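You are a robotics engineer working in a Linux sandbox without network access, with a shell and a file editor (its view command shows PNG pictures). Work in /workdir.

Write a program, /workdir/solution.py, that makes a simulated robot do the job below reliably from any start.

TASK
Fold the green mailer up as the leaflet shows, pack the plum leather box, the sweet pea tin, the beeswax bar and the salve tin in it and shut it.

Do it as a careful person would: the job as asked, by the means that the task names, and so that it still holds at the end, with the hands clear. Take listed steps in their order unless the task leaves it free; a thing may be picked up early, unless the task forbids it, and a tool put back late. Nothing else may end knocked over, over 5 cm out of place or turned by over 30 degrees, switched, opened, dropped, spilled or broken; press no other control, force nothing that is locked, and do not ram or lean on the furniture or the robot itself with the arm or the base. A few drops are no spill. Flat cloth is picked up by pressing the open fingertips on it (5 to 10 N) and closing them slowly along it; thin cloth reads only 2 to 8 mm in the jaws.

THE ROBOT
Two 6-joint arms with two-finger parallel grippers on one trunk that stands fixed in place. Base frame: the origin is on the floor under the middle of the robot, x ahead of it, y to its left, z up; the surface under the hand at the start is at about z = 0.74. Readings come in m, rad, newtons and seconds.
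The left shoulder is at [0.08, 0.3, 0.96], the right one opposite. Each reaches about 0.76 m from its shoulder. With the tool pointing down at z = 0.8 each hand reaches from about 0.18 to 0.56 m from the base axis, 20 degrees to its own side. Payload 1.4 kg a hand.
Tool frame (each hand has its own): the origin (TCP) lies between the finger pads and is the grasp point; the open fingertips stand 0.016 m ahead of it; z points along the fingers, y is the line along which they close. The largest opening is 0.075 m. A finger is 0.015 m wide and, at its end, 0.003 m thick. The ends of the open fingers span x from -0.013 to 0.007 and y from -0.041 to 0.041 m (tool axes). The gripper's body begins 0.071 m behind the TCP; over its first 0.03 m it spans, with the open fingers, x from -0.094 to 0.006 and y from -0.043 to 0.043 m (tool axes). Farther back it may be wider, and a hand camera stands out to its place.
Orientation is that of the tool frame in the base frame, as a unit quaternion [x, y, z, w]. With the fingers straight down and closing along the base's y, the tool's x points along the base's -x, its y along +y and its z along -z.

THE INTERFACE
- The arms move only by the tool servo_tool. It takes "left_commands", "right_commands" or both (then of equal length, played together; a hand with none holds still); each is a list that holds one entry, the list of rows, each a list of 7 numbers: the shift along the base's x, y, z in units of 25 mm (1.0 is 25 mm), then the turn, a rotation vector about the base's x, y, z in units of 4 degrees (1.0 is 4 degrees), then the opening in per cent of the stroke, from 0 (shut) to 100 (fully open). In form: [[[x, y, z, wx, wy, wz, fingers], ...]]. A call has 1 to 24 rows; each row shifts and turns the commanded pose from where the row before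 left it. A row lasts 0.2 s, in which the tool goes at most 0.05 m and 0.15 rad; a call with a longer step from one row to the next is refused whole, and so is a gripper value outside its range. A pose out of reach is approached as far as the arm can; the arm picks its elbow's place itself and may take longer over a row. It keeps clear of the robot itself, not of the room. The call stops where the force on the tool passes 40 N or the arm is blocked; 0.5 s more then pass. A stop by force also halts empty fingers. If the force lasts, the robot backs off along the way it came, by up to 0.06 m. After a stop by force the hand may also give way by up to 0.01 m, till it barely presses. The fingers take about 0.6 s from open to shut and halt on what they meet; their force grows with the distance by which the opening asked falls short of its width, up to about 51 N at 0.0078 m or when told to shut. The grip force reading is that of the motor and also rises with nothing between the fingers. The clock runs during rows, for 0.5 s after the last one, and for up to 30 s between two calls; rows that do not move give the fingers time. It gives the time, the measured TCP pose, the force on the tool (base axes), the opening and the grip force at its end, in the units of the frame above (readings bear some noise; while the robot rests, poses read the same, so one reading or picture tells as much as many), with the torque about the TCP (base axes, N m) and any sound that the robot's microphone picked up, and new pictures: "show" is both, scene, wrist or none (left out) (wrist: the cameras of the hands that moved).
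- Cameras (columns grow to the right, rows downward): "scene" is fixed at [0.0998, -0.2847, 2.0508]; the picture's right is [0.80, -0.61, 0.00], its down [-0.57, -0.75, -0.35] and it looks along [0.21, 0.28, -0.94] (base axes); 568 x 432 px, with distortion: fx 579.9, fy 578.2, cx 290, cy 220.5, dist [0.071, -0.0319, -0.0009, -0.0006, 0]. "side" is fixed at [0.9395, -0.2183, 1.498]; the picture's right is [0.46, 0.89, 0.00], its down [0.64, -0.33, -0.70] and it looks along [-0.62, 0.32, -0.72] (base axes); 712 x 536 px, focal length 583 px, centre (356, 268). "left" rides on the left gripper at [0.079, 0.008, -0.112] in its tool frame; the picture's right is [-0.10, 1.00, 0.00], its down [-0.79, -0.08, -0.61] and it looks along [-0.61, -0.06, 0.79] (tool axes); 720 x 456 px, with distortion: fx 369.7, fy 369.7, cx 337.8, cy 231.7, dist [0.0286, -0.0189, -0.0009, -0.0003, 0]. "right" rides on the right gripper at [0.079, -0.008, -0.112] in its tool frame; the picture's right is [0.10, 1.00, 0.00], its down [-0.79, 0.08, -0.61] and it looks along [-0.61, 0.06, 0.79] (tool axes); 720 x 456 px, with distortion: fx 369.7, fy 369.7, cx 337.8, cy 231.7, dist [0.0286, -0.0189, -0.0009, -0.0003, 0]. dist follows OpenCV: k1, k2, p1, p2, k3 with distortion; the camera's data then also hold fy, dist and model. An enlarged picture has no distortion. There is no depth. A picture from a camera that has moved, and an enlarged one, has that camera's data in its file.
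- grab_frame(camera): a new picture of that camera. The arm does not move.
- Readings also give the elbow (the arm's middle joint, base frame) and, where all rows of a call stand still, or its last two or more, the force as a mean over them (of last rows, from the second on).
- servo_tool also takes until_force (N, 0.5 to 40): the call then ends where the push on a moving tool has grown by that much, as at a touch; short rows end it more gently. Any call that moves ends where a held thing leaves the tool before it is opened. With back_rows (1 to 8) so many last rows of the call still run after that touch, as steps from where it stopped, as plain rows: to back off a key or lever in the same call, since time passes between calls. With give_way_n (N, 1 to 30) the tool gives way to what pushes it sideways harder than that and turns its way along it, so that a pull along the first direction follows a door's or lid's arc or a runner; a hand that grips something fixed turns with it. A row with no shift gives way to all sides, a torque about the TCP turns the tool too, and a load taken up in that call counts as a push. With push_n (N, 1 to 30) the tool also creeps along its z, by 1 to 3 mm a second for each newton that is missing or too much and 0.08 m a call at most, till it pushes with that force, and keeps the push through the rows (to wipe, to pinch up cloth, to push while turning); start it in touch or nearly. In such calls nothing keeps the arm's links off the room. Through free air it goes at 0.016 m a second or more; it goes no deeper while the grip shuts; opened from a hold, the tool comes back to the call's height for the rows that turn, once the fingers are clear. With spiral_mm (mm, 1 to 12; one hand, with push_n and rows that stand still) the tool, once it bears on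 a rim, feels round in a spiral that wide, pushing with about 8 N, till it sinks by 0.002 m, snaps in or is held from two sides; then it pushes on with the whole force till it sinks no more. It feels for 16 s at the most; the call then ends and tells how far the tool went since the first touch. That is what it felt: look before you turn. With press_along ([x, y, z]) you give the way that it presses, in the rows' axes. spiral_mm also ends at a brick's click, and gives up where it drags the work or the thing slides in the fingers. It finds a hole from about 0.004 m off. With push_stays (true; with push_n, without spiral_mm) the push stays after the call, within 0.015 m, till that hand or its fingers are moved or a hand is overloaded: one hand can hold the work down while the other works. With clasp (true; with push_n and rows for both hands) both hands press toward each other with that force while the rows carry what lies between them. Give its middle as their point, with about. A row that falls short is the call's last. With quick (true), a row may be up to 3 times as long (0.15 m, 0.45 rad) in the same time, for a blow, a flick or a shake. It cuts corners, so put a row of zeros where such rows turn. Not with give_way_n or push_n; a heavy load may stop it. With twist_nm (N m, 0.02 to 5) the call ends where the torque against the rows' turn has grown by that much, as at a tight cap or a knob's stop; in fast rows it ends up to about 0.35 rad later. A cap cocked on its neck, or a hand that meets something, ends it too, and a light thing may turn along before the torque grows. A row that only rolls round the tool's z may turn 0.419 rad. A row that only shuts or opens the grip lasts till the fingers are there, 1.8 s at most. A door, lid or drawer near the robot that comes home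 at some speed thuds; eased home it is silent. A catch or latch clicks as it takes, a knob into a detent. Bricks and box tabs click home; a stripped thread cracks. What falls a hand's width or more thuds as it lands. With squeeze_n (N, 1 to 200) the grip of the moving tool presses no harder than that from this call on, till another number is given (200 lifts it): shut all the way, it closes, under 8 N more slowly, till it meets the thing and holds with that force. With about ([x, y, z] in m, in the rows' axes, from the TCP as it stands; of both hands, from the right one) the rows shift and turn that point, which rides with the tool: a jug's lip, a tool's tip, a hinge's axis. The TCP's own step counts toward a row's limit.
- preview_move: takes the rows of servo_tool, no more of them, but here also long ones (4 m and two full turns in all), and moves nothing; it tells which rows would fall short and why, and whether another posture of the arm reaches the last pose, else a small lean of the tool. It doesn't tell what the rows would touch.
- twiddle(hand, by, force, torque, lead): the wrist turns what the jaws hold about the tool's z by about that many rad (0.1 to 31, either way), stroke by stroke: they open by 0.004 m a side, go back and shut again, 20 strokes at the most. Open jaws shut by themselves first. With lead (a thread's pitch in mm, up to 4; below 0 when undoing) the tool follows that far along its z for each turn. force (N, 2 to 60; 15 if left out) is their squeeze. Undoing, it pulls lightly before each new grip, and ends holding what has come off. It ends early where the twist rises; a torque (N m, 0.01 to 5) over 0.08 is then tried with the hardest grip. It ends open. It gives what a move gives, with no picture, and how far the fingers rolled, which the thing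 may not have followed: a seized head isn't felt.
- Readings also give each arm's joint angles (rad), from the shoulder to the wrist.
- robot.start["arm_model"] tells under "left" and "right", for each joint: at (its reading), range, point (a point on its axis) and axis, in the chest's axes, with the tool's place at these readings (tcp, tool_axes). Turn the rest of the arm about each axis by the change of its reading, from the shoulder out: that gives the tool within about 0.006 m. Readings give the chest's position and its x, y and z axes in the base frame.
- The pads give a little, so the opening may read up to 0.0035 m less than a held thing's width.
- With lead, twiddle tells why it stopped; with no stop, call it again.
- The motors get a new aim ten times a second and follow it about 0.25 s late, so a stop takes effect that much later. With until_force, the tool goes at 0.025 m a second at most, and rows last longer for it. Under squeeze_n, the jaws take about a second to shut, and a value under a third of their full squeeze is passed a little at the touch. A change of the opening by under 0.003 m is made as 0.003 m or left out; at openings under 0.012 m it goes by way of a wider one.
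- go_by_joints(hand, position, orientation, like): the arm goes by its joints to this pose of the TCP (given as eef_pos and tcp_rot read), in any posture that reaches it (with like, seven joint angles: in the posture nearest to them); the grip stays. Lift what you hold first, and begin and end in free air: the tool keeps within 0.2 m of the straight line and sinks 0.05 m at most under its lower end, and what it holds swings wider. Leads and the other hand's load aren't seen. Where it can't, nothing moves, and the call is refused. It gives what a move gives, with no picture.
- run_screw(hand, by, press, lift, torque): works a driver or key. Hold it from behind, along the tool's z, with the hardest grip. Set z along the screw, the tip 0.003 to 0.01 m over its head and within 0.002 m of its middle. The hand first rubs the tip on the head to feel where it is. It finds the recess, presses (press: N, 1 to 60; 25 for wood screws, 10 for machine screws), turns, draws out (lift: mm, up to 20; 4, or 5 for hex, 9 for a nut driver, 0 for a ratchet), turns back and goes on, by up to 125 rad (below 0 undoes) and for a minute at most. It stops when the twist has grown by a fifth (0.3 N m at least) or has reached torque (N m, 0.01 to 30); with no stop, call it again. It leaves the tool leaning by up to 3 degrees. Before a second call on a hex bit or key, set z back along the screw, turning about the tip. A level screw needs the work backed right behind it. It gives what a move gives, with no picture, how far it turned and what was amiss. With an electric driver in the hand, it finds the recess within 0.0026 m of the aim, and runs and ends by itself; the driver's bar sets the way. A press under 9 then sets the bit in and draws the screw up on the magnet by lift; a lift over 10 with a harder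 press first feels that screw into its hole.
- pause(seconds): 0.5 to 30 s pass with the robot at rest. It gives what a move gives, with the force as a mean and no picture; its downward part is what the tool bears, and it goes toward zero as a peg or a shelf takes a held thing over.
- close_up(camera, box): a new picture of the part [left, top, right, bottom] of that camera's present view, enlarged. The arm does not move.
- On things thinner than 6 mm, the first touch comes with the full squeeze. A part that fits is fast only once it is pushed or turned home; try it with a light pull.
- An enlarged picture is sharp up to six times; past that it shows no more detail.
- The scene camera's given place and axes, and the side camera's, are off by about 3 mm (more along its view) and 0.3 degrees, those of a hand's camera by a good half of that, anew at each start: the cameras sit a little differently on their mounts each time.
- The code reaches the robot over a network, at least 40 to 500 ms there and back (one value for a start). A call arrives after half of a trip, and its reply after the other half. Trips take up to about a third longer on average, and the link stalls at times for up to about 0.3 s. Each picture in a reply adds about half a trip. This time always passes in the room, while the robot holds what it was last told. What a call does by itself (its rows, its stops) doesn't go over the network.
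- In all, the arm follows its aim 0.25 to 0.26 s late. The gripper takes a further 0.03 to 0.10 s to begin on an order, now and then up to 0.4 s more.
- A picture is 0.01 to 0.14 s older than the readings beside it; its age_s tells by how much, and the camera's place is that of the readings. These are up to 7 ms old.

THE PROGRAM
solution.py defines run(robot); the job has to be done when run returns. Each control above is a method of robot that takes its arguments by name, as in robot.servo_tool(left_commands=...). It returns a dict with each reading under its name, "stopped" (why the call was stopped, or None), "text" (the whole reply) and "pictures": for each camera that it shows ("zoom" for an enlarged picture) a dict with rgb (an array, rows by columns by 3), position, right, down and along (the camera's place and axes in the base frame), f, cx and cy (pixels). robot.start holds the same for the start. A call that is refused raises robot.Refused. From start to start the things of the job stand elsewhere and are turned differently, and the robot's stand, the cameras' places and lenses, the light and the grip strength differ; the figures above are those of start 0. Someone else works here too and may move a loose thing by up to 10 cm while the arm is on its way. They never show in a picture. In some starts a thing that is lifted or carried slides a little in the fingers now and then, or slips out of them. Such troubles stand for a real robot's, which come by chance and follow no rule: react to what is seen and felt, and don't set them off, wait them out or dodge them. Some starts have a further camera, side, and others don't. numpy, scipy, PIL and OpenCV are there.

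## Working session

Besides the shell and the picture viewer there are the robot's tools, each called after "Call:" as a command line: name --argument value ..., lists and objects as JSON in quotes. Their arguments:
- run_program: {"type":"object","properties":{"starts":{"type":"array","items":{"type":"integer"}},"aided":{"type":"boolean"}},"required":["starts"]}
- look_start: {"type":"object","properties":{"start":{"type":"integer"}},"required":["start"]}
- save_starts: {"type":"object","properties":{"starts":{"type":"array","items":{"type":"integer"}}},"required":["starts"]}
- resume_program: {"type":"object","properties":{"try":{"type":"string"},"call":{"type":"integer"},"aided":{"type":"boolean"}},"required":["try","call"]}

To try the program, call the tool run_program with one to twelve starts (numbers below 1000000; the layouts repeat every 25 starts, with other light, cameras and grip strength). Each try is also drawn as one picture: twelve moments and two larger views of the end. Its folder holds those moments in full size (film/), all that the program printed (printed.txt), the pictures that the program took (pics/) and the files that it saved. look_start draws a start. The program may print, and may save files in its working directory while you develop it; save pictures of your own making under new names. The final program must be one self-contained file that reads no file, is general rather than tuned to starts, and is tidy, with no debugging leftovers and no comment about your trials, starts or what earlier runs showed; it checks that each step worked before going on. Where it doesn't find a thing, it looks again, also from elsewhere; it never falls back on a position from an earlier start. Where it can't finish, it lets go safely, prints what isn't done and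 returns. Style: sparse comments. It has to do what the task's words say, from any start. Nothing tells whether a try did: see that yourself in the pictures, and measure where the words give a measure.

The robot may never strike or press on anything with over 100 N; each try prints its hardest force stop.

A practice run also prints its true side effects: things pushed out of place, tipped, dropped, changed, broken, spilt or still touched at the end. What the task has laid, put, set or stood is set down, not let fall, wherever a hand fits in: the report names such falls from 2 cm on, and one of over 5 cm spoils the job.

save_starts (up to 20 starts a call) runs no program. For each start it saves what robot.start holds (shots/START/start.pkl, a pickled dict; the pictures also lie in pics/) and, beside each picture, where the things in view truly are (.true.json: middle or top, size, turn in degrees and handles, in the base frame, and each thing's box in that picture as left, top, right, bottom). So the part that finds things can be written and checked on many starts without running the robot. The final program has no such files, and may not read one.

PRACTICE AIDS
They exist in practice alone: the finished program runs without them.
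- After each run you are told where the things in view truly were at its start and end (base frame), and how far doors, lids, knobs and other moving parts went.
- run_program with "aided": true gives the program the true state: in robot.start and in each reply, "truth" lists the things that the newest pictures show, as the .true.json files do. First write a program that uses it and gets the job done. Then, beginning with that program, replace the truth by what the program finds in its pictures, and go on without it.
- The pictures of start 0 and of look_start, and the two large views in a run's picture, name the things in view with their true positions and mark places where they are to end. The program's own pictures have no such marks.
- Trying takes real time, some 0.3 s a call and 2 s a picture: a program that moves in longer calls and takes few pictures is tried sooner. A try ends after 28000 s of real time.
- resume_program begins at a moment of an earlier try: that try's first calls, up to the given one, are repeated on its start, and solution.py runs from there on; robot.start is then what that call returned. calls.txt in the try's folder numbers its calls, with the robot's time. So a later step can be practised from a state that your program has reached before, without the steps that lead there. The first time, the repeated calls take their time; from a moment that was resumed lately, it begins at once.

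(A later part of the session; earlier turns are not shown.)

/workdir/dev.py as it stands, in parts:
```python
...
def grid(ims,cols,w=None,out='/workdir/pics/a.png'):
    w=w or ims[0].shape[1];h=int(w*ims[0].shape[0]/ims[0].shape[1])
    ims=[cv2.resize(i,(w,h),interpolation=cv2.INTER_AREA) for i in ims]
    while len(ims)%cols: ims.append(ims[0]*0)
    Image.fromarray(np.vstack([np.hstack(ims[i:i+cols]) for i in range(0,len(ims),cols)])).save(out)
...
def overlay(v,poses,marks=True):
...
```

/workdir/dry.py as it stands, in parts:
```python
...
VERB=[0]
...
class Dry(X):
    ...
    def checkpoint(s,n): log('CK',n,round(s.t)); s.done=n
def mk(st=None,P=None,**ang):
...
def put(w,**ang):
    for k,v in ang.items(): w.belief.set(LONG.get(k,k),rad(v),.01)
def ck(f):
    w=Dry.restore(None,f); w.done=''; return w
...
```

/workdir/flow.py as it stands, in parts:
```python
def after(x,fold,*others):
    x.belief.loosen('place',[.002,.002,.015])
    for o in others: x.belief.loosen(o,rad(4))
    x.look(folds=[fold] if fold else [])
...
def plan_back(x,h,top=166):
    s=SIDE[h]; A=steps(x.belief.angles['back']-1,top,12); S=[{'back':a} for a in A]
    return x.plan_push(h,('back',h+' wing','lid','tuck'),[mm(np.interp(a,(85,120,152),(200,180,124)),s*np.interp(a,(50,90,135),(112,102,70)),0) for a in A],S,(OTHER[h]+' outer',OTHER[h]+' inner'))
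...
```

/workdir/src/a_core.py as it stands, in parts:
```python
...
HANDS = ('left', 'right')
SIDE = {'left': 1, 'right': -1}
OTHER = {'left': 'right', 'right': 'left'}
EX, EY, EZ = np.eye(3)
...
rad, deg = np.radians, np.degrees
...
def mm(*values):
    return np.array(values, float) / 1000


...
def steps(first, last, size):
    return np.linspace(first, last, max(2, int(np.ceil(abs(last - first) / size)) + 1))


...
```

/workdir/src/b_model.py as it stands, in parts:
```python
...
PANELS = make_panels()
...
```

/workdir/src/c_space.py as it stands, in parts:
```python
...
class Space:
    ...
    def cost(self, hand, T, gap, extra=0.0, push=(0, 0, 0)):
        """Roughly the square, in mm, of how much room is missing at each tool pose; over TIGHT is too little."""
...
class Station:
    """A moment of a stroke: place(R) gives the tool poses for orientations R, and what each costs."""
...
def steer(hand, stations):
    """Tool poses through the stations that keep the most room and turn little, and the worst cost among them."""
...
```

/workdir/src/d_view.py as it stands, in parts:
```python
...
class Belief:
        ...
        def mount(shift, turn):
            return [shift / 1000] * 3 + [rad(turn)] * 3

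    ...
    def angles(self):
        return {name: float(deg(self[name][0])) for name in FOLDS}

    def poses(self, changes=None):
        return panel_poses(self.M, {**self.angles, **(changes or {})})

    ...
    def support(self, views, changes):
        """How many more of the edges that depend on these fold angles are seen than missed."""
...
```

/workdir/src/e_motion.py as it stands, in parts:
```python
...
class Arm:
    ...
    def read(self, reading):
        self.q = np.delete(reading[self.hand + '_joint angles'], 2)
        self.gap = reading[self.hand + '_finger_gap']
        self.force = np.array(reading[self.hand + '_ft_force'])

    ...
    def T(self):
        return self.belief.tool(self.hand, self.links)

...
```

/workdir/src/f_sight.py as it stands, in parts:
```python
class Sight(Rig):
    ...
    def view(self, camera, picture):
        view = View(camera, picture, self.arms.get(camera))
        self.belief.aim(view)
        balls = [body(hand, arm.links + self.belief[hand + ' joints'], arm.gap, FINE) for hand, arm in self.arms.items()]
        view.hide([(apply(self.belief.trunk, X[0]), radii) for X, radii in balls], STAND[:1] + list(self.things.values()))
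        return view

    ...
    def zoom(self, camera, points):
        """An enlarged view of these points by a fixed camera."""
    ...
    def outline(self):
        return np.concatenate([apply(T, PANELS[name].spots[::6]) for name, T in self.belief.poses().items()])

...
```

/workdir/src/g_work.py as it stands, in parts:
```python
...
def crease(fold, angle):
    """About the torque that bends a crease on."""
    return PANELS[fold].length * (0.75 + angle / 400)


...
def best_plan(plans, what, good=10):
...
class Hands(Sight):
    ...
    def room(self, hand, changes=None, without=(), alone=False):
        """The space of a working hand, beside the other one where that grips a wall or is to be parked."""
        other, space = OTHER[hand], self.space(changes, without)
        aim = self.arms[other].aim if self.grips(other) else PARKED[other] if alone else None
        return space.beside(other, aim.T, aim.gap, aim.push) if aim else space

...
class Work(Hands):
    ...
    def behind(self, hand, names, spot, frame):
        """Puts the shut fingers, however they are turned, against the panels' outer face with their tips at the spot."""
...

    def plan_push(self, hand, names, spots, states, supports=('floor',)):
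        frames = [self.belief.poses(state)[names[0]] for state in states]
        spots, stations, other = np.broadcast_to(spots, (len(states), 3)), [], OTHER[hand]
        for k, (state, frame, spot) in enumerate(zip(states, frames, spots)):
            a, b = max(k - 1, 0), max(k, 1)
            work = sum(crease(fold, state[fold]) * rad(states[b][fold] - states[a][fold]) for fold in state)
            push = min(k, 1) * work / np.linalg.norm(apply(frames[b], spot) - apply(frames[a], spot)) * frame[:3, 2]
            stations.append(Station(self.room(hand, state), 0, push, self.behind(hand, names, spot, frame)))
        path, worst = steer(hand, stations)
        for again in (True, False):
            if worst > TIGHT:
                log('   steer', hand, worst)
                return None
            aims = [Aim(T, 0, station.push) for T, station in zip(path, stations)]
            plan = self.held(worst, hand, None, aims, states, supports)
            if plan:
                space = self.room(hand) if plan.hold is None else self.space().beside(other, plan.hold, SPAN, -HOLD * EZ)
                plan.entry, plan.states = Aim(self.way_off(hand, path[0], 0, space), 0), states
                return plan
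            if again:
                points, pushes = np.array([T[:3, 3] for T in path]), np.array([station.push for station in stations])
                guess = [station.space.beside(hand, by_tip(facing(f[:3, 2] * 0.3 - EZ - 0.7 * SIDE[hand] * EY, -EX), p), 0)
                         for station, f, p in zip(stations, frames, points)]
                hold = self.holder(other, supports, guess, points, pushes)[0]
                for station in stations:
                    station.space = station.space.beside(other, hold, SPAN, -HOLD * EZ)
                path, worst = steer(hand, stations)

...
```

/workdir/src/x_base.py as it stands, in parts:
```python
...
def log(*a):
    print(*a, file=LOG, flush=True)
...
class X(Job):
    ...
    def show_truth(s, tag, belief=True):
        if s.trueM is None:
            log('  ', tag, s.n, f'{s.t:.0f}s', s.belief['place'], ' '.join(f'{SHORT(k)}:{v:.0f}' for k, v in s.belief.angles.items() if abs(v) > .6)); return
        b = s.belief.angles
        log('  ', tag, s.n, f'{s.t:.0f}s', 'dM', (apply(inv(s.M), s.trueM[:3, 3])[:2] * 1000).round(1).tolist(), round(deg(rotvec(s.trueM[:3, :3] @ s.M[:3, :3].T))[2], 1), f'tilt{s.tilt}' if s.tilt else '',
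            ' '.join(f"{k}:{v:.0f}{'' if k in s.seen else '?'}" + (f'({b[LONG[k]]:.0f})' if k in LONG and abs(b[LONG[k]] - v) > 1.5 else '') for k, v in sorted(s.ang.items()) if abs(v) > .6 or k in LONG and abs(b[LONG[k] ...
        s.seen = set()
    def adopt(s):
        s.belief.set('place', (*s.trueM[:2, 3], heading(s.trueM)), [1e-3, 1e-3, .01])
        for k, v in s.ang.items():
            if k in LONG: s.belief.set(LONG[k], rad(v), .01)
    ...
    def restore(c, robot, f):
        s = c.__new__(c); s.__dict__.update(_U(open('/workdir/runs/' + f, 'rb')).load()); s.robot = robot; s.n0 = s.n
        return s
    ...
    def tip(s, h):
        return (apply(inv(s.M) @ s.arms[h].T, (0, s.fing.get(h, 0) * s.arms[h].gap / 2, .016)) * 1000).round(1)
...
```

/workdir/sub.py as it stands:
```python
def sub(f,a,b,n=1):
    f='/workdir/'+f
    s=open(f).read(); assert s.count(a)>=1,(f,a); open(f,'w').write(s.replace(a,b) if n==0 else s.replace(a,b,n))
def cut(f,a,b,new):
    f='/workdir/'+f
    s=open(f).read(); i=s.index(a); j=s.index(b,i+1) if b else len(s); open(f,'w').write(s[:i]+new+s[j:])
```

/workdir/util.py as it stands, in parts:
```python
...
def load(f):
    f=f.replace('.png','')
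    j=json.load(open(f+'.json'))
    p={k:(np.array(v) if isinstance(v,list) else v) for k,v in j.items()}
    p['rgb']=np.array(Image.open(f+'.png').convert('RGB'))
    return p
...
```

```bash
cd /workdir; cat src/x_base.py flow.py exp.py dry.py mk.sh lg.sh sub.py dev.py util.py mont.py
```

```text
import pickle, os, time, traceback
np.set_printoptions(suppress=True, precision=3, linewidth=200)
LOG = open('log.txt', 'w')
def log(*a):
    print(*a, file=LOG, flush=True)
SHORT = lambda k: k.replace('left ', 'L').replace('right ', 'R').replace(' wall', '').replace('wall ', '').replace('lid wing', 'wing').replace('front ear', 'fe').replace('back ear', 'be').replace('lid tuck', 'tuck').replace(' flap', '')
LONG = {SHORT(n): n for n in FOLDS}
ITEM_NAMES = ('plum leather box', 'sweet pea tin', 'beeswax bar', 'salve tin')
def tool(down, across):
    z = unit(down); x = unit(np.asarray(across, float) - z * (z @ across))
    return np.c_[x, np.cross(z, x), z]
class _P(pickle.Pickler):
    def persistent_id(s, o):
        if isinstance(o, type) and globals().get(o.__name__) is o: return o.__name__
class _U(pickle.Unpickler):
    def persistent_load(s, n): return globals()[n]
class X(Job):
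    cheat = stepwise = False
    def __init__(s, robot):
        s.n = 0; s.fing = {}; s.ang = {}; s.data = []; s.t = 0; s.trueM = None; s.true = {}; s.seen = set()
        super().__init__(robot)
        s.note(robot.start); log('wall clock', time.strftime('%X'))
    def note(s, r):
        for t in r.get('truth') or []:
            s.true[t['name']] = t
            if 'now' in t and t['name'].startswith('green'): s.ang[SHORT(t['name'][13:])] = t['now']; s.seen.add(SHORT(t['name'][13:]))
            if t['name'] == 'green mailer': s.trueM = pose(rot(EZ, rad(t['yaw'] + 90)), t['centre'][:2] + [.74]); s.tilt = t['tilt']; s.truez = t['centre'][2]
    def true_things(s):
        for n in ITEM_NAMES:
            if n in s.true: t = s.true[n]; s.things[n] = pose(rot(EZ, rad(t['yaw'])), t['centre']), np.array(t['size']) / 2
    def show_truth(s, tag, belief=True):
        if s.trueM is None:
            log('  ', tag, s.n, f'{s.t:.0f}s', s.belief['place'], ' '.join(f'{SHORT(k)}:{v:.0f}' for k, v in s.belief.angles.items() if abs(v) > .6)); return
        b = s.belief.angles
        log('  ', tag, s.n, f'{s.t:.0f}s', 'dM', (apply(inv(s.M), s.trueM[:3, 3])[:2] * 1000).round(1).tolist(), round(deg(rotvec(s.trueM[:3, :3] @ s.M[:3, :3].T))[2], 1), f'tilt{s.tilt}' if s.tilt else '',
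            ' '.join(f"{k}:{v:.0f}{'' if k in s.seen else '?'}" + (f'({b[LONG[k]]:.0f})' if k in LONG and abs(b[LONG[k]] - v) > 1.5 else '') for k, v in sorted(s.ang.items()) if abs(v) > .6 or k in LONG and abs(b[LONG[k]]) > 1.5))
        s.seen = set()
    def adopt(s):
        s.belief.set('place', (*s.trueM[:2, 3], heading(s.trueM)), [1e-3, 1e-3, .01])
        for k, v in s.ang.items():
            if k in LONG: s.belief.set(LONG[k], rad(v), .01)
    def look(s, cameras=None, folds=()):
        tally = super().look(cameras, folds)
        s.show_truth('LOOK ' + str(sum(tally.values()).astype(int).tolist()))
        if s.cheat: s.adopt()
        return tally
    def report(s):
        s.zoom('side' if 'side' in s.fixed else 'scene', s.outline()); s.show_truth('MID')
        for h, a in s.arms.items():
            if np.abs(a.aim.push).max() > .5 and a.aim.push[2] > -10:
                d = solve_joints(h, a.sent) - a.q
                fr = FRICTION + FRICTION_RISE * np.abs(loads(h, a.q, a.push)); tau = STIFFNESS * (d - a.way * fr); J = np.array([give(h, a.q, e) * STIFFNESS for e in np.eye(3)]); w = 1 / (STIFFNESS * fr)
                F = np.linalg.lstsq(J.T * w[:, None], tau * w, rcond=None)[0]
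                log('      force', h, (F @ s.M[:3, :3]).round(1), 'ff', (a.aim.push @ s.M[:3, :3]).round(1))
    M = property(lambda s: s.belief.M)
    def checkpoint(s, name):
        d = dict(s.__dict__); d.pop('robot'); d['data'] = []
        _P(open(f'ck_{name}.pkl', 'wb')).dump(d); log('CHECKPOINT', name, s.n, f't={s.t}', time.strftime('%X'), f'cpu {time.process_time():.0f}')
    @classmethod
    def restore(c, robot, f):
        s = c.__new__(c); s.__dict__.update(_U(open('/workdir/runs/' + f, 'rb')).load()); s.robot = robot; s.n0 = s.n
        return s
    def call(s, control, **k):
        before = {h: a.q.copy() for h, a in s.arms.items()}
        s.n += 1
        r = super().call(control, **k); s.t = r.get('time', s.t); s.note(r)
        if control == 'servo_tool':
            extra = [l[:150] for l in r['text'].split('\n') if not l.startswith(('time', 'left_', 'right_', 'chest', 'left joints', 'right joints', 'truth', 'stopped')) and l]
            log(s.n, f'{s.t:.0f}s', *[f"{h[0]} {s.tip(h).round().astype(int).tolist()} e{((a.T[:3,3]-a.aim.T[:3,3])@s.M[:3,:3]*1000).round(0).astype(int).tolist()} F{a.force.round().astype(int).tolist()} g{a.gap*1000:.0f}" for h, a in s.arms.items() if h + '_commands' in k], (r['stopped'] or '')[:90], extra or '')
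            for h, a in s.arms.items():
                if h + '_commands' in k:
                    s.data.append(dict(n=s.n, h=h, q=a.q, before=before[h], cmd=solve_joints(h, a.sent), wanted=a.wanted, way=a.way, push=a.aim.push, rows=k[h + '_commands'][0], F=a.force))
            pickle.dump(s.data, open('data.pkl', 'wb'))
        return r
    def tip(s, h):
        return (apply(inv(s.M) @ s.arms[h].T, (0, s.fing.get(h, 0) * s.arms[h].gap / 2, .016)) * 1000).round(1)
    def at(s, p, R, f=0, gap=.075, push=(0, 0, 0)):
        a = Aim(s.M @ pose(R, np.array(p) / 1000 - R @ np.array([0, f * gap / 2, .016])), gap, s.M[:3, :3] @ push); a.f = f
        return a
    def go(s, left=None, right=None, settle=False, **k):
        P = {h: v if isinstance(v, list) else [v] for h, v in (('left', left), ('right', right)) if v is not None}
        for h, v in P.items():
            for a in v:
                s.fing[h] = getattr(a, 'f', 0)
                if joint_room(solve_joints(h, a.T)) < .02: log('   TIGHT', h, solve_joints(h, a.T))
        r = s.move(P, **k)
        if settle: s.settle(P)
        return r
def guard(f):
    def run(robot):
        try: f(robot)
        except Exception:
            log(traceback.format_exc()[-900:])
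        log('END', time.strftime('%X'), f'cpu {time.process_time():.0f}')
    return run
def after(x,fold,*others):
    x.belief.loosen('place',[.002,.002,.015])
    for o in others: x.belief.loosen(o,rad(4))
    x.look(folds=[fold] if fold else [])
def pry_ear(x,wall,hands=HANDS):
    for k in range(3):
        p=best_plan([x.plan_pry(h,wall) for h in hands],'ear',0); ear=f'{p.hand} {wall} ear'
        x.pry(p); x.creased({ear:40}); after(x,ear)
        if x.belief.angles[ear]>9: break
    x.checkpoint(wall+'pry')
    return p.hand
def s_back(x):
    h=pry_ear(x,'back')
    p=best_plan((x.plan_hoist(h,'back',a) for a in (65,55,45)),'ear',25)
    arc=x.hoist(p)
    x.move({h:[Aim(a.T,0,-EZ/2) for a in arc[::-1][:len(arc)//2+1]]},.015,.11); x.let_go()
    x.creased({'back':55}); after(x,'back',h+' back ear'); x.checkpoint('backhoist')
def plan_back(x,h,top=166):
    s=SIDE[h]; A=steps(x.belief.angles['back']-1,top,12); S=[{'back':a} for a in A]
    return x.plan_push(h,('back',h+' wing','lid','tuck'),[mm(np.interp(a,(85,120,152),(200,180,124)),s*np.interp(a,(50,90,135),(112,102,70)),0) for a in A],S,(OTHER[h]+' outer',OTHER[h]+' inner'))
def s_push(x):
    x.push(best_plan((plan_back(x,h) for h in HANDS),'lid',40),press=4)
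    after(x,'back','lid','left back ear','right back ear'); x.checkpoint('back')
def s_front(x):
    x.belief.set('left front ear',rad(15),.01); x.belief.set('right front ear',rad(15),.01)
    for a in (55,48,41):
        P=[p for p in (x.plan_hoist(h,'front',a) for h in HANDS) if p and p.cost<30]
        if P: break
    x.belief.set('left front ear',0,.01); x.belief.set('right front ear',0,.01)
    h=pry_ear(x,'front',[p.hand for p in P])
    p=best_plan((x.plan_hoist(h,'front',b) for b in (a,a-7,a-14)),'ear',40)
    x.hoist(p); x.belief.set('front',rad(a-4),rad(6)); after(x,'front',h+' front ear'); x.checkpoint('fronthoist')
    x.grip_front(best_plan([x.plan_grip(OTHER[h])],'front')); x.belief.loosen('place',[.006,.006,.03]); after(x,None,h+' front ear'); x.checkpoint('grip')
def s_ears(x):
    h=OTHER[x.holding]
    for wall in ('front','back'):
        e=f'{h} {wall} ear'; S=[{e:a} for a in steps(x.belief.angles[e]-1,150,15)]
        x.push(best_plan([x.plan_push(h,(e,),mm(-104*PANELS[wall].axis[1],SIDE[h]*150,0),S)],e))
        after(x,e,wall); x.checkpoint(SHORT(e))
def s_flap(x):
    global STEPWISE
    h=OTHER[x.holding]
    for k,v in enumerate(((4.5,5),(6,8),(6,3))):
        STEPWISE=k>0 or x.stepwise
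        x.pry(best_plan([x.plan_flap(h,*v)],'side')); x.creased({h+' outer':56}); after(x,h+' outer',h+' top',h+' inner')
        if x.belief.angles[h+' outer']>12: break
    STEPWISE=False; x.checkpoint(h+'flap')
def s_side(x):
    global STEPWISE
    h=OTHER[x.holding]
    STEPWISE=True
    x.roll_side(best_plan([x.plan_side(h)],'side')); STEPWISE=False
    after(x,None,'front','back'); x.checkpoint(h+'side')
def drag(x):
    h=x.holding; T=x.arms[h].aim.T
    x.move({OTHER[h]:[Aim(shifted(x.arms[OTHER[h]].aim.T,.1*EZ-SIDE[h]*.05*EY))]})
    x.move({h:[Aim(T,0,-2*EZ),Aim(shifted(T,.075*SIDE[h]*EY),0,-2*EZ)]},.01); x.report()
@guard
def run(robot):
    x=X(robot); x.true_things()
    x.survey(); x.checkpoint('survey')
    s_back(x); s_push(x)
    if x.belief.angles['back']<60: return
    s_front(x)
    for k in range(2):
        s_ears(x); s_flap(x); s_side(x)
        if x.ang[x.holding[0].upper()+'inner']+x.ang[x.holding[0].upper()+'top']<140: break
    if abs(x.M[1,3]-.053)<.012: drag(x)
"""kinematic dry run of flow.py steps"""
import sys,glob,pickle,json,time,io
from util import load,truth,Image
for _f in sorted(glob.glob('/workdir/src/[a-w]_*.py')): exec(compile(open(_f).read(),_f,'exec'))
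exec(compile(open('/workdir/src/x_base.py').read().replace("open('log.txt', 'w')","sys.stdout"),'x_base','exec'))
exec(compile(open('/workdir/flow.py').read(),'flow.py','exec'))
_d=open('/workdir/dev.py').read(); exec(_d[_d.index('def true_M'):])
VERB=[0]
def log(*a):
    if VERB[0]: print(*a)
class Fake:
    def __init__(s,st): s.start=pickle.load(open(f'/workdir/shots/{st}/start.pkl','rb'))
class Dry(X):
    def move(s,paths,step=.025,turn=.11,rest=0,**k):
        P={h:spread(s.arms[h].aim,p,step,turn) for h,p in paths.items()}
        s.t+=.2*(np.ceil(max(l for l,_ in P.values()))+rest+1)+.8
        for h,(l,at) in P.items():
            a=s.arms[h]; a.aim=at(1); a.path=s.belief.joints(h,a.aim.T); a.push=a.aim.push; a.q=a.wanted=a.path-slack(loads(h,a.path,a.push),a.way); a.sent=joint_frames(h,a.q)[0]; a.gap=a.aim.gap or (.06 if k.get('squeeze_n')==SQUEEZE else .003)
    def look(s,cameras=None,folds=()):
        s.t+=.4; return {n:np.array([50.,50.]) for n in PANELS}
    def report(s): pass
    def settle(s,*a,**k): pass
    def checkpoint(s,n): log('CK',n,round(s.t)); s.done=n
def mk(st=None,P=None,**ang):
    w=Dry(Fake(16 if st is None else st)); M=true_M(st) if P is None else pose(rot(EZ,rad(P[2])),(P[0],P[1],.74))
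    w.belief.set('place',(*M[:2,3],heading(M)),.001); w.done=''
    if st is not None:
        M0=true_M(st)
        w.fixtures=[(M0@pose(rot(EY,rad(27)),(0.335,0,0))@pose(p=(0.1,0,0.1)),mm(100,500,260)),(M0@pose(p=(0.1,-0.65,0)),mm(400,200,150))]
        for n,t in truth(st).items():
            if n in ITEM_NAMES: w.things[n]=pose(rot(EZ,rad(t['yaw'])),t['centre']),np.array(t['size'])/2
    w.move({h:[PARKED[h]] for h in HANDS}); put(w,**ang); return w
def put(w,**ang):
    for k,v in ang.items(): w.belief.set(LONG.get(k,k),rad(v),.01)
def ck(f):
    w=Dry.restore(None,f); w.done=''; return w
def pic(w,views=((180,50),(-90,25),(-35,30)),hands=None,state=None,size=.7,text=''):
    H=hands or [(h,a.aim.T,a.aim.gap) for h,a in w.arms.items()]
    return [draw(w.belief.poses(state),H,w.M[:3,3]+.08*EZ,az=az+deg(heading(w.M)),el=el,size=size,boxes=list(w.things.values()),text=text) for az,el in views]
def attempt(w,*fs):
    try:
        for f in fs: f(w)
        return 'ok'
    except Failure as e: return f'FAIL after {w.done}: {e}'
#!/bin/bash
cd /workdir; cat src/[a-w]_*.py src/x_base.py $@ > solution.py; python3 -m py_compile solution.py
#!/bin/bash
# lg.sh run [from] [to] : compact log
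awk -v p="${2:-.}" -v q="${3:-ZZZZ}" 'f||$0~p{print; if(f&&$0~q)exit; f=1}' runs/$1/log.txt | grep -v '^wall clock' | sed -E 's/ [A-Za-z]+:-?[0-2]\??(\(-?[0-3]\))?( |$)/ /g; s/ [A-Za-z]+:-?[0-2]\??(\(-?[0-3]\))?( |$)/ /g; s/ [A-Za-z]+:-?[0-2]\??(\(-?[0-3]\))?( |$)/ /g; s/, /,/g; s/ +/ /g; s/ t=.*//' | cut -c1-170
def sub(f,a,b,n=1):
    f='/workdir/'+f
    s=open(f).read(); assert s.count(a)>=1,(f,a); open(f,'w').write(s.replace(a,b) if n==0 else s.replace(a,b,n))
def cut(f,a,b,new):
    f='/workdir/'+f
    s=open(f).read(); i=s.index(a); j=s.index(b,i+1) if b else len(s); open(f,'w').write(s[:i]+new+s[j:])
import sys,glob,pickle,json,time
from util import load,truth,Image
for _f in sorted(glob.glob('/workdir/src/[a-w]_*.py')):
    exec(compile(open(_f).read(),_f,'exec'))
log=print
np.set_printoptions(suppress=True,precision=3,linewidth=200)
def true_M(s):
    T=truth(s);m=T['green mailer'];c=np.array(m['centre']);a=rad(m['yaw']+90)
    return pose(rot(EZ,a),(c[0],c[1],.74))
def grid(ims,cols,w=None,out='/workdir/pics/a.png'):
    w=w or ims[0].shape[1];h=int(w*ims[0].shape[0]/ims[0].shape[1])
    ims=[cv2.resize(i,(w,h),interpolation=cv2.INTER_AREA) for i in ims]
    while len(ims)%cols: ims.append(ims[0]*0)
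    Image.fromarray(np.vstack([np.hstack(ims[i:i+cols]) for i in range(0,len(ims),cols)])).save(out)
def draw(panels,hands,centre,az=-35,el=30,size=.6,boxes=(),W=480,text=''):
    """orthographic sketch; hands: list of (hand,T,gap)"""
    f=np.array([np.cos(rad(el))*np.cos(rad(az)),np.cos(rad(el))*np.sin(rad(az)),-np.sin(rad(el))]);r=unit(np.cross(f,EZ));d=np.cross(f,r)
    P=lambda X:np.round(np.c_[(X-centre)@r,(X-centre)@d]*W/size+(W/2,W*.45)).astype(np.int32)
    im=np.full((W*3//4,W,3),235,np.uint8);items=[]
    for n,T in panels.items():
        X=apply(T,np.c_[PANELS[n].rings[0],np.zeros(len(PANELS[n].rings[0]))]);items.append(((X.mean(0)-centre)@f+(1 if X[:,2].max()<.745 else 0),'p',X,abs(T[:3,2]@unit([.3,.5,.8]))))
    for T,h in list(boxes)+STAND[:1]:
        C=apply(T,np.array([[a,b,c] for a in(-1,1) for b in(-1,1) for c in(-1,1)])*h);items.append((-9,'b',C,0))
    for h,T,g in hands:
        X,rr=body(h,solve_joints(h,T),g,FINE)
        for x,a in zip(X[0],rr): items.append(((x-centre)@f,'s',x[None],(a,h)))
    for _,k,X,e in sorted(items,key=lambda i:-i[0]):
        if k=='p': cv2.fillPoly(im,[P(X)],(40,int(110+90*e),60));cv2.polylines(im,[P(X)],True,(0,60,0),1)
        elif k=='b':
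            U=P(X)
            for i in range(8):
                for j in (1,2,4):
                    if not i&j: cv2.line(im,tuple(U[i]),tuple(U[i|j]),(120,120,120),1)
        else:
            cv2.circle(im,tuple(P(X)[0]),max(1,int(e[0]*W/size)),(200,120,110) if e[1]=='left' else (110,130,210),-1);cv2.circle(im,tuple(P(X)[0]),max(1,int(e[0]*W/size)),(60,60,60),1)
    cv2.putText(im,text,(4,14),0,.45,(0,0,0))
    return im
def overlay(v,poses,marks=True):
    im=np.clip(255*(v.rgb/255)**.75,0,255).astype(np.uint8).copy()
    im[v.hidden>0,2]=170
    for name,p in PANELS.items():
        X=apply(poses[name],np.c_[p.rings[0],np.full(len(p.rings[0]),CARD*(apply(inv(poses[name]),v.T[:3,3])[2]>0))])
        if v.depth(X).min()>.01 and not marks: cv2.polylines(im,[np.round(v.project(X)*16).astype(np.int32)],True,(255,255,0),1,cv2.LINE_AA,4)
    if marks:
      for name,sp,uv,n in v.edges(poses,PANELS):
        if not len(sp): continue
        off=v.green_ends(uv,n,np.full(len(uv),4.))
        for u,o in zip(uv,off): cv2.circle(im,tuple(np.round(u).astype(int)),1,(255,255,0) if abs(o)<2 else (255,0,0),-1)
    return im
def start_views(s):
    st=pickle.load(open(f'/workdir/shots/{s}/start.pkl','rb'))
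    J={h:np.delete(st[h+'_joint angles'],2) for h in HANDS}
    return {c:View(c,p,J) for c,p in st['pictures'].items()}
def hide(b,v,gaps=(.075,.075)):
    b.aim(v)
    v.hide([(lambda X,r:(X[0],r))(*body(h,v.joints[h]+b[h+' joints'],g,FINE)) for h,g in zip(HANDS,gaps)],STAND[:1])
import json,glob,pickle,numpy as np,cv2
from PIL import Image
def load(f):
    f=f.replace('.png','')
    j=json.load(open(f+'.json'))
    p={k:(np.array(v) if isinstance(v,list) else v) for k,v in j.items()}
    p['rgb']=np.array(Image.open(f+'.png').convert('RGB'))
    return p
def project(p,X):
    X=np.asarray(X,float)
    d=X-p['position']
    z=d@p['along']; x=d@p['right']/z; y=d@p['down']/z
    if p.get('dist') is not None:
        k1,k2,p1,p2,k3=p['dist']; r2=np.minimum(x*x+y*y,2.5); g=1+k1*r2+k2*r2**2+k3*r2**3
        x,y=x*g+2*p1*x*y+p2*(r2+2*x*x), y*g+p1*(r2+2*y*y)+2*p2*x*y
    return np.stack([p['f']*x+p['cx'],p.get('fy',p['f'])*y+p['cy']],-1)
def truth(s):
    T={}
    for f in glob.glob(f'/workdir/shots/{s}/pics/*.true.json'):
        for t in json.load(open(f))['things']: T[t['name']]=t
    return T
import sys,glob
from PIL import Image, ImageDraw
def mont(fs,out,cols=3,w=None):
    ims=[Image.open(f).convert('RGB') for f in fs]
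    if w: ims=[i.resize((w,int(i.height*w/i.width)),Image.LANCZOS) for i in ims]
    W=max(i.width for i in ims);H=max(i.height for i in ims)
    cols=min(cols,len(ims))
    m=Image.new('RGB',(W*cols,H*((len(ims)+cols-1)//cols)))
    for k,(i,f) in enumerate(zip(ims,fs)):
        ImageDraw.Draw(i).text((3,3),f.split('/')[-1][:-4],fill=(255,255,0))
        m.paste(i,((k%cols)*W,(k//cols)*H))
    m.save(out)
if __name__=='__main__':
    cols=int(sys.argv[1]);w=int(sys.argv[2])
    mont(sys.argv[3:],'/workdir/pics/a.png',cols,w or None)
```

```bash
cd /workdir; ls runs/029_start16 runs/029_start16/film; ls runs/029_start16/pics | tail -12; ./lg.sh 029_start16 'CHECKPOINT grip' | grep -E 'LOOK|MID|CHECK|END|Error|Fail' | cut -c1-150
```

```text
runs/029_start16:
calls.txt
ck_Rbe.pkl
ck_Rfe.pkl
ck_back.pkl
ck_backhoist.pkl
ck_backpry.pkl
ck_fronthoist.pkl
ck_frontpry.pkl
ck_grip.pkl
ck_rightflap.pkl
ck_rightside.pkl
ck_survey.pkl
data.pkl
film
film.png
log.txt
pics
printed.txt
solution.py

runs/029_start16/film:
00_0s.png
01_20s.png
02_32s.png
03_50s.png
04_72s.png
05_91s.png
06_108s.png
07_129s.png
08_156s.png
09_182s.png
10_207s.png
11_236s.png
177_zoom.json
177_zoom.png
179_zoom.json
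179_zoom.png
186_zoom.json
186_zoom.png
187_zoom.json
187_zoom.png
188_left.json
188_left.png
189_right.json
189_right.png
CHECKPOINT grip 99
 LOOK [113,82] 102 167s dM [1.9,-0.1] -0.4 Lbe:-6? Rbe:-2(12) Rfe:22 back:73(76) front:90 
 MID 105 171s dM [1.9,-0.1] -0.4 Lbe:-6? Rbe:-2(12) Rfe:156(21) back:73(76) front:90 
 LOOK [935,551] 110 173s dM [2.2,-0.0] -0.3 Lbe:-6? Rbe:-2(12) Rfe:82 back:73?(76) front:90 
CHECKPOINT Rfe 110
 LOOK [156,55] 113 182s dM [2.1,0.0] -0.3 Lbe:-6? Rbe:-2(12) Rfe:82 back:73?(76) front:90 
 MID 116 187s dM [2.1,0.0] -0.3 Lbe:-6? Rbe:140(12) Rfe:82 back:57(76) front:90 
 LOOK [946,487] 121 190s dM [2.1,-0.1] -0.4 Lbe:-6? Rbe:72(35) Rfe:82 back:57?(75) front:91 
CHECKPOINT Rbe 121
 LOOK [94,89] 123 196s dM [2.1,-0.2] -0.4 Lbe:-6? Rbe:72(35) Rfe:82 back:57(75) front:91 
 MID 128 206s dM [2.1,-0.2] 0.6 Lbe:-6? Rbe:72(35) Rfe:88(83) Rinner:9(0) Router:61(0) Rtop:19(0) back:57(75) front:90 
 LOOK [1025,583] 133 207s dM [1.6,-0.8] 0.3 Lbe:-6? Rbe:72(35) Rfe:85 Router:25 Rtop:8(2) back:57?(75) front:90 
CHECKPOINT rightflap 133
 LOOK [126,84] 135 212s dM [1.6,-0.9] 0.3 Lbe:-6 Rbe:72?(36) Rfe:85? Rinner:1(5) Router:25 Rtop:8(4) back:57(75) front:90 
 MID 139 217s dM [1.6,-0.9] 0.3 Lbe:-6 Rbe:72(36) Rfe:86(84) Rinner:4 Router:38(24) Rtop:13(4) back:57(75) front:90 
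 MID 141 219s dM [1.6,-0.9] 0.3 Lbe:-6? Rbe:75(36) Rfe:88(84) Rinner:7(5) Router:66(24) Rtop:16(4) back:57?(75) front:90 
 MID 143 221s dM [1.6,-0.9] 0.3 Lbe:-6? Rbe:92(36) Rfe:90(84) Rinner:7(5) Router:90(24) Rtop:16(4) back:57?(75) front:90 
 MID 145 223s dM [1.6,-0.9] 0.3 Lbe:-6? Rbe:98(36) Rfe:90(84) Rinner:25(5) Router:90(24) Rtop:34(4) back:57?(75) front:90 
 MID 147 225s dM [1.6,-0.9] 0.3 Lbe:-6? Rbe:99(36) Rfe:110(84) Rinner:57(5) Router:91(24) Rtop:21(4) back:57?(75) front:90 
 MID 149 226s dM [2.5,0.2] 0.3 Lbe:-6? Rbe:100(36) Rfe:113(84) Rinner:61(5) Router:91(24) Rtop:21(4) back:60(75) front:90 
 MID 151 228s dM [2.5,0.2] 0.3 Lbe:-6? Rbe:100(36) Rfe:109(84) Rinner:63(5) Router:91(24) Rtop:21(4) back:61(75) front:90 
 LOOK [994,584] 160 235s dM [2.8,-0.1] -0.3 Lbe:-6? Rbe:119(35) Rfe:114(84) Rinner:63(90) Router:99(92) Rtop:20(90) back:64 front:69(93) 
CHECKPOINT rightside 160
END 22:24:00 cpu 28
```

View /workdir/start0/pics/000_side.png

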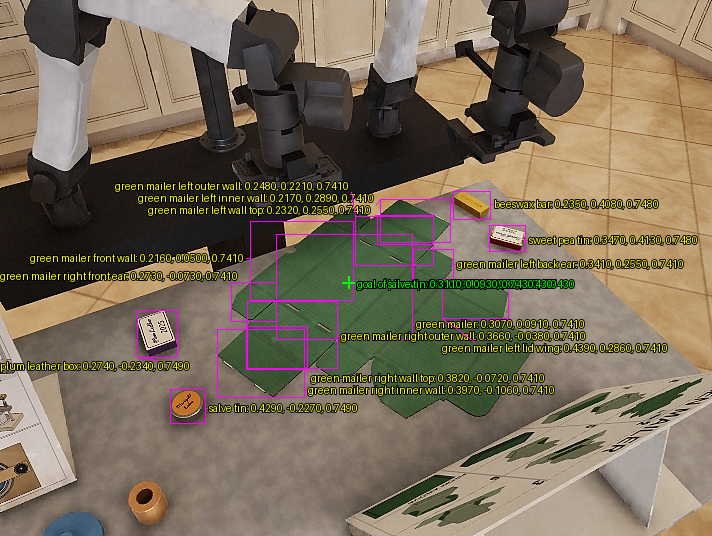

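```bash
cd /workdir; for r in runs/029_start*; do echo $r; ./lg.sh $(basename $r) 'CHECKPOINT backhoist' 'CHECKPOINT back ' | tail -9 | cut -c1-150; done
```

```text
runs/029_start16
49 85s r [194,-113,35] e[-2,-1,-3] F[1,-1,-3] g0 
50 91s r [13,-70,63] e[1,-1,43] F[2,-2,4] g0 
51 92s r [23,-62,46] e[10,8,25] F[3,-3,13] g0 
52 94s r [21,-61,44] e[9,8,23] F[1,-2,16] g0 
 MID 53 94s dM [3.4,1.1] 1.2 Lbe:-16(0) Rbe:-17(19) back:144(25) lid:6(-0)
 force right [ -2.2 1.1 -13.3] ff [-2. 0. -8.]
54 98s r [112,-128,128] e[1,-2,-4] F[-2,1,1] g0 
 LOOK [849,680] 58 98s dM [1.7,0.1] 0.2 Lbe:-6(-2) Rbe:-2(18) back:144?(77) 
CHECKPOINT back 58
runs/029_start2
48 86s l [196,113,33] e[-1,1,-3] F[-1,-1,-1] g0 
49 92s l [-1,72,59] e[-11,3,39] F[-4,3,10] g0 
50 93s l [-7,72,50] e[-17,2,31] F[5,4,16] g0 
51 94s l [-10,72,46] e[-20,2,27] F[2,3,17] g0 
 MID 52 94s dM [-1.7,-5.4] -1.0 Lbe:-26(0) Rbe:-27(16) back:148(25) lid:19(-0)
 force left [ -1.5 -2.6 -16. ] ff [-2. -0. -8.]
53 99s l [103,122,120] e[-2,1,-3] F[6,2,-3] g0 
 LOOK [620,511] 57 99s dM [-0.9,-4.5] -0.2 Lbe:-12(4) Rbe:-8(15) back:148?(86) lid:6(2)
CHECKPOINT back 57
runs/029_start22
47 93s r [193,-111,33] e[-3,1,-6] F[-4,-1,2] g0 
48 98s r [1,-77,72] e[-9,-9,52] F[2,-2,6] g0 
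49 100s r [-8,-78,40] e[-18,-8,21] F[-1,-4,14] g0 
50 102s r [-11,-78,37] e[-21,-7,18] F[-3,-2,17] g0 
 MID 51 102s dM [2.7,-2.3] 3.5 Lbe:-22(0) Rbe:-23(19) back:147(26) lid:46(-0)
 force right [ -0.8 2.1 -13.6] ff [-2. -0. -8.]
52 107s r [101,-122,127] e[-1,-1,-4] F[6,-2,-2] g0 
 LOOK [606,500] 56 107s dM [-2.3,-1.6] -0.1 Lbe:-9(0) Rbe:-3(18) back:147?(101) lid:25(3)
CHECKPOINT back 56
runs/029_start5
47 77s l [197,114,36] e[1,2,-3] F[-1,1,2] g0 
48 83s l [3,76,70] e[-8,8,49] F[-2,1,4] g0 
49 84s l [12,67,47] e[1,-2,27] F[-4,4,12] g0 
50 86s l [11,66,44] e[0,-3,24] F[-4,5,15] g0 
 MID 51 86s dM [0.9,0.4] 0.7 Lbe:-17(17) Rbe:-16(0) back:145(24) lid:5(-0)
 force left [ -2.7 -2.7 -16. ] ff [-2. 0. -8.]
52 90s l [109,109,139] e[-1,1,-5] F[3,0,-2] g0 
 LOOK [648,433] 56 90s dM [1.0,1.1] -0.2 Lbe:-2(17) Rbe:-6(0) back:76(98) lid:1(-5)
CHECKPOINT back 56
```

```bash
cd /workdir; cat > exp.py <<'E'
@guard
def run(robot):
    x=X.restore(robot,'029_start16/ck_backhoist.pkl'); x.adopt()
    for a in x.arms.values(): a.read(robot.start)
    def go(d,n=4):
        r=robot.servo_tool(right_commands=[[[*(np.array(d)/25/n).tolist(),0,0,0,0]]*n+[[0]*7]*2])
        for a in x.arms.values(): a.read(r)
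        log(x.tip('right'),r['right_ft_force'],r['stopped']); x.zoom('side',x.outline()); x.show_truth('P')
    for k in range(4): go((0,0,-18))
    go((0,0,90),8); go((20,0,30)); go((40,0,30)); go((50,0,10)); go((0,-40,0))
    x.zoom('scene',x.outline()); x.show_truth('E')
E
./mk.sh flow.py exp.py; sed -n 50,54p runs/029_start16/calls.txt | cut -c1-100
```

```text
50 90.9 s servo_tool
51 92.3 s servo_tool
52 93.6 s servo_tool
53 93.7 s close_up
54 97.8 s servo_tool
```

Call:
resume_program --try "029_start16" --call 52 --aided true

```text
start 16: the program ran to its end; ended at 113 s after 19 calls; force stops 1, the hardest at 41 N; side effects: gift box left side is still touched; gift box left inner is still touched; picture: runs/030_start16/film.png
truly, at the start (base frame, m): green mailer middle [0.422, 0.034, 0.741], turned -95.0 degrees; plum leather box middle [0.501, -0.251, 0.749], turned 174.0 degrees; green mailer inside top [0.426, 0.033, 0.743], turned -95.0 degrees; sweet pea tin middle [0.384, 0.361, 0.748], turned 96.0 degrees; beeswax bar middle [0.592, 0.256, 0.748], turned 4.0 degrees; salve tin middle [0.313, -0.167, 0.749], turned -135.0 degrees; green mailer right front ear middle [0.312, -0.092, 0.741], turned to -0.0 degrees (shut 90.0, open 0.0); green mailer right outer wall middle [0.41, -0.108, 0.741], turned to 0.0 degrees (shut 90.0, open 0.0); green mailer right wall top middle [0.407, -0.146, 0.741], turned to 0.0 degrees (shut 90.0, open 0.0); green mailer right inner wall middle [0.404, -0.182, 0.741], turned to 0.0 degrees (shut 90.0, open 0.0); green mailer front wall middle [0.322, 0.042, 0.741], turned to 0.0 degrees (shut 90.0, open 0.0); green mailer left front ear middle [0.335, 0.176, 0.741], turned to -0.0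 degrees (shut 90.0, open 0.0); green mailer left outer wall middle [0.434, 0.176, 0.741], turned to 0.0 degrees (shut 90.0, open 0.0); green mailer right back ear middle [0.51, -0.109, 0.741], turned to 0.0 degrees (shut 90.0, open 0.0); green mailer left wall top middle [0.437, 0.213, 0.741], turned to 0.0 degrees (shut 90.0, open 0.0); green mailer left inner wall middle [0.44, 0.25, 0.741], turned to 0.0 degrees (shut 90.0, open 0.0)
truly, at the end (base frame, m): green mailer middle [0.41, 0.036, 0.741], turned -97.0 degrees; plum leather box middle [0.501, -0.251, 0.749], turned 174.0 degrees; green mailer inside top [0.414, 0.036, 0.743], turned -97.0 degrees; sweet pea tin middle [0.384, 0.361, 0.748], turned 96.0 degrees; beeswax bar middle [0.592, 0.256, 0.748], turned 4.0 degrees; salve tin middle [0.299, -0.166, 0.749], turned -131.0 degrees; green mailer left wall top middle [0.432, 0.215, 0.741], turned to -0.0 degrees (shut 90.0, open 0.0); green mailer left inner wall middle [0.436, 0.251, 0.741], turned to 0.0 degrees (shut 90.0, open 0.0); green mailer left outer wall middle [0.427, 0.177, 0.741], turned to -0.0 degrees (shut 90.0, open 0.0); green mailer right lid wing middle [0.464, -0.094, 0.876], turned to 1.4 degrees (shut 90.0, open 0.0); green mailer left front ear middle [0.328, 0.182, 0.742], turned to 1.2 degrees (shut 90.0, open 0.0); green mailer left back ear middle [0.502, 0.159, 0.774], turned to -17.1 degrees (shut 90.0, open 0.0); green mailer tuck flap middle [0.482, 0.027, 0.97], turned to 0.0 degrees (shut 90.0, open 0.0); green mailer lid middle [0.48, 0.027, 0.874], turned to 1.4 degrees (shut 90.0, open 0.0); green mailer left lid wing middle [0.495, 0.149, 0.875], turned to 0.0 degrees (shut 90.0, open 0.0); green mailer right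 back ear middle [0.466, -0.106, 0.774], turned to -10.3 degrees (shut 90.0, open 0.0)
truly, parts that move: green mailer right front ear turns from 90 (shut) to 0 (open) degrees: -0 at the start, -0 to -0 on the way, 0 at the end; green mailer right outer wall turns from 90 (shut) to 0 (open) degrees: 0 at the start, 0 to 0 on the way, 0 at the end; green mailer right wall top turns from 90 (shut) to 0 (open) degrees: 0 at the start, 0 to 0.1 on the way, 0.1 at the end; green mailer right inner wall turns from 90 (shut) to 0 (open) degrees: 0 at the start, 0 to 0 on the way, 0 at the end; green mailer front wall turns from 90 (shut) to 0 (open) degrees: 0 at the start, 0 to 0.4 on the way, 0.4 at the end; green mailer left front ear turns from 90 (shut) to 0 (open) degrees: -0 at the start, -0 to 1.3 on the way, 1.2 at the end; green mailer left outer wall turns from 90 (shut) to 0 (open) degrees: 0 at the start, 0 to 0 on the way, -0 at the end; green mailer right back ear turns from 90 (shut) to 0 (open) degrees: 0 at the start, -34.4 to 46.1 on the way, -10.3 at the end
```

```bash
cd /workdir; cat runs/030_start16/log.txt | cut -c1-200
```

```text
[ 14.  -62.4  34. ] [-0.4, -5.5, 20.6] None
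   P 43 60s dM [1.9, 1.2] 1.0  Lbe:-28(0) Lfe:1 Rbe:-29(18) Rwing:1 back:149(24)
[ 13.  -62.5  30.5] [-3.7, -8.3, 28.5] None
   P 44 60s dM [1.9, 1.2] 1.0  Lbe:-37(0) Lfe:1 Rbe:-34(18) Rwing:1 back:150(24)
[ 11.8 -63.2  26.8] [-8.0, -10.7, 35.5] None
   P 45 60s dM [1.9, 1.2] 1.0  Lbe:-36(0) Lfe:1 Rbe:-31(18) Rwing:1 back:150(24)
[ 16.7 -64.   37.2] [1.2, -3.2, 4.7] stopped in row 4 (right hand): the force on the tool passed its limit at 41 N (the readings are from after the stop); the commanded pose is now the measured one
   P 46 60s dM [1.9, 1.2] 1.0  Lbe:-33(0) Lfe:1 Rbe:-29(18) Rwing:1 back:147(24)
[  9.2 -65.  105.8] [0.3, 0.0, -1.7] None
   P 47 60s dM [-10.0, -0.9] -2.0  Lbe:-17(0) Lfe:1 Rbe:-10(18) Rwing:1 back:116(24) lid:1
[ 29.  -60.9 142.9] [-3.1, 0.0, -1.2] None
   P 48 60s dM [-10.0, -0.9] -2.0  Lbe:-17(0) Lfe:1 Rbe:-10(18) Rwing:1 back:102(24) lid:1
[ 68.3 -54.9 183. ] [-9.0, -0.5, -1.4] None
   P 49 60s dM [-10.0, -0.9] -2.0  Lbe:-17(0) Lfe:1 Rbe:-10?(18) Rwing:1 back:87(24) lid:1
[112.6 -50.2 191. ] [-5.2, -0.5, -0.9] None
   P 50 60s dM [-10.0, -0.9] -2.0  Lbe:-17(0) Lfe:1 Rbe:-10?(18) Rwing:1 back:87(24) lid:1
[116.6 -91.2 189. ] [-0.9, 0.4, 0.2] None
   P 51 60s dM [-10.0, -0.9] -2.0  Lbe:-17(0) Lfe:1 Rbe:-10(18) Rwing:1 back:87?(24) lid:1
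   E 52 60s dM [-10.0, -0.9] -2.0  Lbe:-17(0) Lfe:1 Rbe:-10(18) Rwing:1 back:87?(24) lid:1
END 22:50:00 cpu 1
```

```bash
cd /workdir
python3 - <<'E'
from sub import *
cut('src/g_work.py',"    def plan_push(","        path, worst = steer(hand, stations)\n        for again","""    def plan_push(self, hand, names, spots, states, supports=('floor',), press=0):
        frames = [self.belief.poses(state)[names[0]] for state in states]
        spots, stations, other = np.broadcast_to(spots, (len(states), 3)), [], OTHER[hand]
        for k, (state, frame, spot) in enumerate(zip(states, frames, spots)):
            (fold, angle), = state.items()
            lever = np.linalg.norm(np.cross(spot - PANELS[fold].point, PANELS[fold].axis))
            push = (min(k, 1) * crease(fold, angle) / lever + press * (k == len(states) - 1)) * frame[:3, 2]
            stations.append(Station(self.room(hand, state), 0, push, self.behind(hand, names, spot, frame)))
""")
cut('flow.py',"def plan_back","def s_front",'''def plan_back(x,h):
    s=SIDE[h]; A=[*steps(x.belief.angles['back']-1,118,12),124,128,131,140,150]; S=[{'back':a} for a in A]
    return x.plan_push(h,('back',h+' wing','lid','tuck'),[mm(np.interp(a,(85,118,124,131),(200,180,160,121)),s*np.interp(a,(50,90,131),(112,102,70)),0) for a in A],S,(OTHER[h]+' outer',OTHER[h]+' inner'),16)
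def s_push(x):
    x.push(best_plan((plan_back(x,h) for h in HANDS),'lid',40))
    after(x,'back','lid','left back ear','right back ear'); x.checkpoint('back')
''')
E
cat > t9.py <<'E'
from dry import *
VERB[0]=1
for st in (16,2,22,5,17,8):
    w=mk(st,back=24,Rbe=15); t=time.time()
    for h in HANDS:
        p=plan_back(w,h)
        print(st,h,p and round(p.cost),round(time.time()-t,1))
        if p: print([round(float(w.room(h,s).cost(h,a.T[None],0,push=a.push)[0])) for s,a in zip(p.states,p.path)],[round(deg(np.arccos(-a.T[2,2]))) for a in p.path])
E
python3 t9.py
```

```text
wall clock 22:52:25
   steer left 163.5731094628361
16 left None 1.4
   plan right 34 0 505.2 [-22. 194.  18.]
16 right 540 3.0
[34, 26, 14, 8, 8, 0, 0, 0, 0, 0, 0, 0, 0, 0] [79, 78, 77, 77, 77, 74, 68, 66, 58, 54, 49, 44, 40, 40]
wall clock 22:52:28
   plan left 48 1 505.2 [ -22. -194.   18.]
2 left 555 1.4
[48, 37, 29, 20, 30, 26, 0, 0, 0, 0, 0, 0, 0, 0] [78, 77, 78, 76, 72, 61, 53, 45, 38, 37, 35, 30, 30, 30]
   steer right 86.77265875056801
2 right None 2.6
wall clock 22:52:31
   steer left 90.64000853451712
22 left None 1.2
   plan right 43 0 505.2 [-22. 194.  18.]
22 right 549 2.5
[43, 31, 15, 13, 17, 2, 0, 0, 0, 0, 0, 0, 0, 0] [80, 77, 77, 77, 75, 63, 57, 48, 45, 43, 39, 36, 35, 33]
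wall clock 22:52:33
   plan left 35 0 505.2 [ -22. -194.   18.]
5 left 540 1.2
[34, 35, 19, 14, 15, 3, 0, 0, 0, 0, 0, 0, 0, 0] [81, 82, 77, 78, 76, 71, 62, 54, 50, 46, 34, 32, 31, 31]
   steer right 140.32063684547086
5 right None 2.2
wall clock 22:52:35
   plan left 52 108 496.7 [ -25. -192.   19.]
   plan left 52 108 496.7 [ -25. -192.   19.]
17 left None 2.8
   steer right 221.82928401692283
17 right None 3.8
wall clock 22:52:39
   steer left 88.32227773332244
8 left None 0.9
   steer right 103.24042363879511
8 right None 2.1
```

```bash
cd /workdir; python3 - <<'E'
from sub import *
sub('src/g_work.py',"push = (min(k, 1) * crease(fold, angle) / lever + press * (k == len(states) - 1)) * frame[:3, 2]","push = min(k, 1) * crease(fold, angle) / lever * frame[:3, 2] - press * (k == len(states) - 1) * EZ")
E
cat > vis.py <<'E'
from dry import *
import re
def shot(run,name):
    w=ck(f'{run}/ck_{name}.pkl'); V=[]
    fs=[f for f in sorted(glob.glob(f'/workdir/runs/{run}/pics/*.png'))]
    return w,fs
def views(w,run,nums):
    V=[]; cams=list(w.fixed)
    for n in nums:
        f=glob.glob(f'/workdir/runs/{run}/pics/{n:03d}_*.png')[0]; c=f.split('_')[-1][:-4]; p=load(f)
        if c=='zoom': c=min(cams,key=lambda c:np.linalg.norm(w.fixed[c].mount[:3,3]-p['position']))
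        V.append(w.view(c,p))
    return V
E
cat > t9.py <<'E'
from vis import *
w=ck('029_start5/ck_back.pkl'); V=views(w,'029_start5',[66,67,68,69])
print(w.ang)
put(w,lid=0,Lbe=0,Rbe=0)
for v in V: print(v.camera,[(a,round(w.belief.support([v],{'back':a}))) for a in range(60,112,4)])
put(w,back=76,lid=1,Lbe=-2,Rbe=-6)
grid([overlay(v,w.belief.poses()) for v in V],2,760)
E
python3 t9.py
```

```text
{'Rfe': 1.3, 'Rtop': 0.1, 'Router': -0.0, 'Rinner': -0.1, 'Lfe': 0.0, 'Louter': -0.0, 'Ltop': 0.1, 'front': 0.6, 'Rbe': -5.9, 'Linner': -0.0, 'Lbe': -2.4, 'back': 76.2, 'Lwing': 1.4, 'lid': 1.2, 'Rwing': 0.0, 'tuck': -0.0}
scene [(60, -53), (64, -50), (68, -48), (72, -36), (76, 16), (80, -47), (84, -60), (88, -64), (92, -52), (96, -10), (100, 0), (104, -44), (108, -55)]
side [(60, -44), (64, -44), (68, -38), (72, -34), (76, -16), (80, -33), (84, -24), (88, -18), (92, -19), (96, -3), (100, 0), (104, -1), (108, -4)]
left [(60, -54), (64, -56), (68, -53), (72, -44), (76, -21), (80, -56), (84, -43), (88, -22), (92, -18), (96, -7), (100, -20), (104, -20), (108, -12)]
right [(60, 1), (64, 1), (68, 1), (72, 1), (76, 1), (80, 0), (84, 0), (88, 0), (92, 0), (96, 0), (100, 0), (104, 0), (108, -1)]
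```

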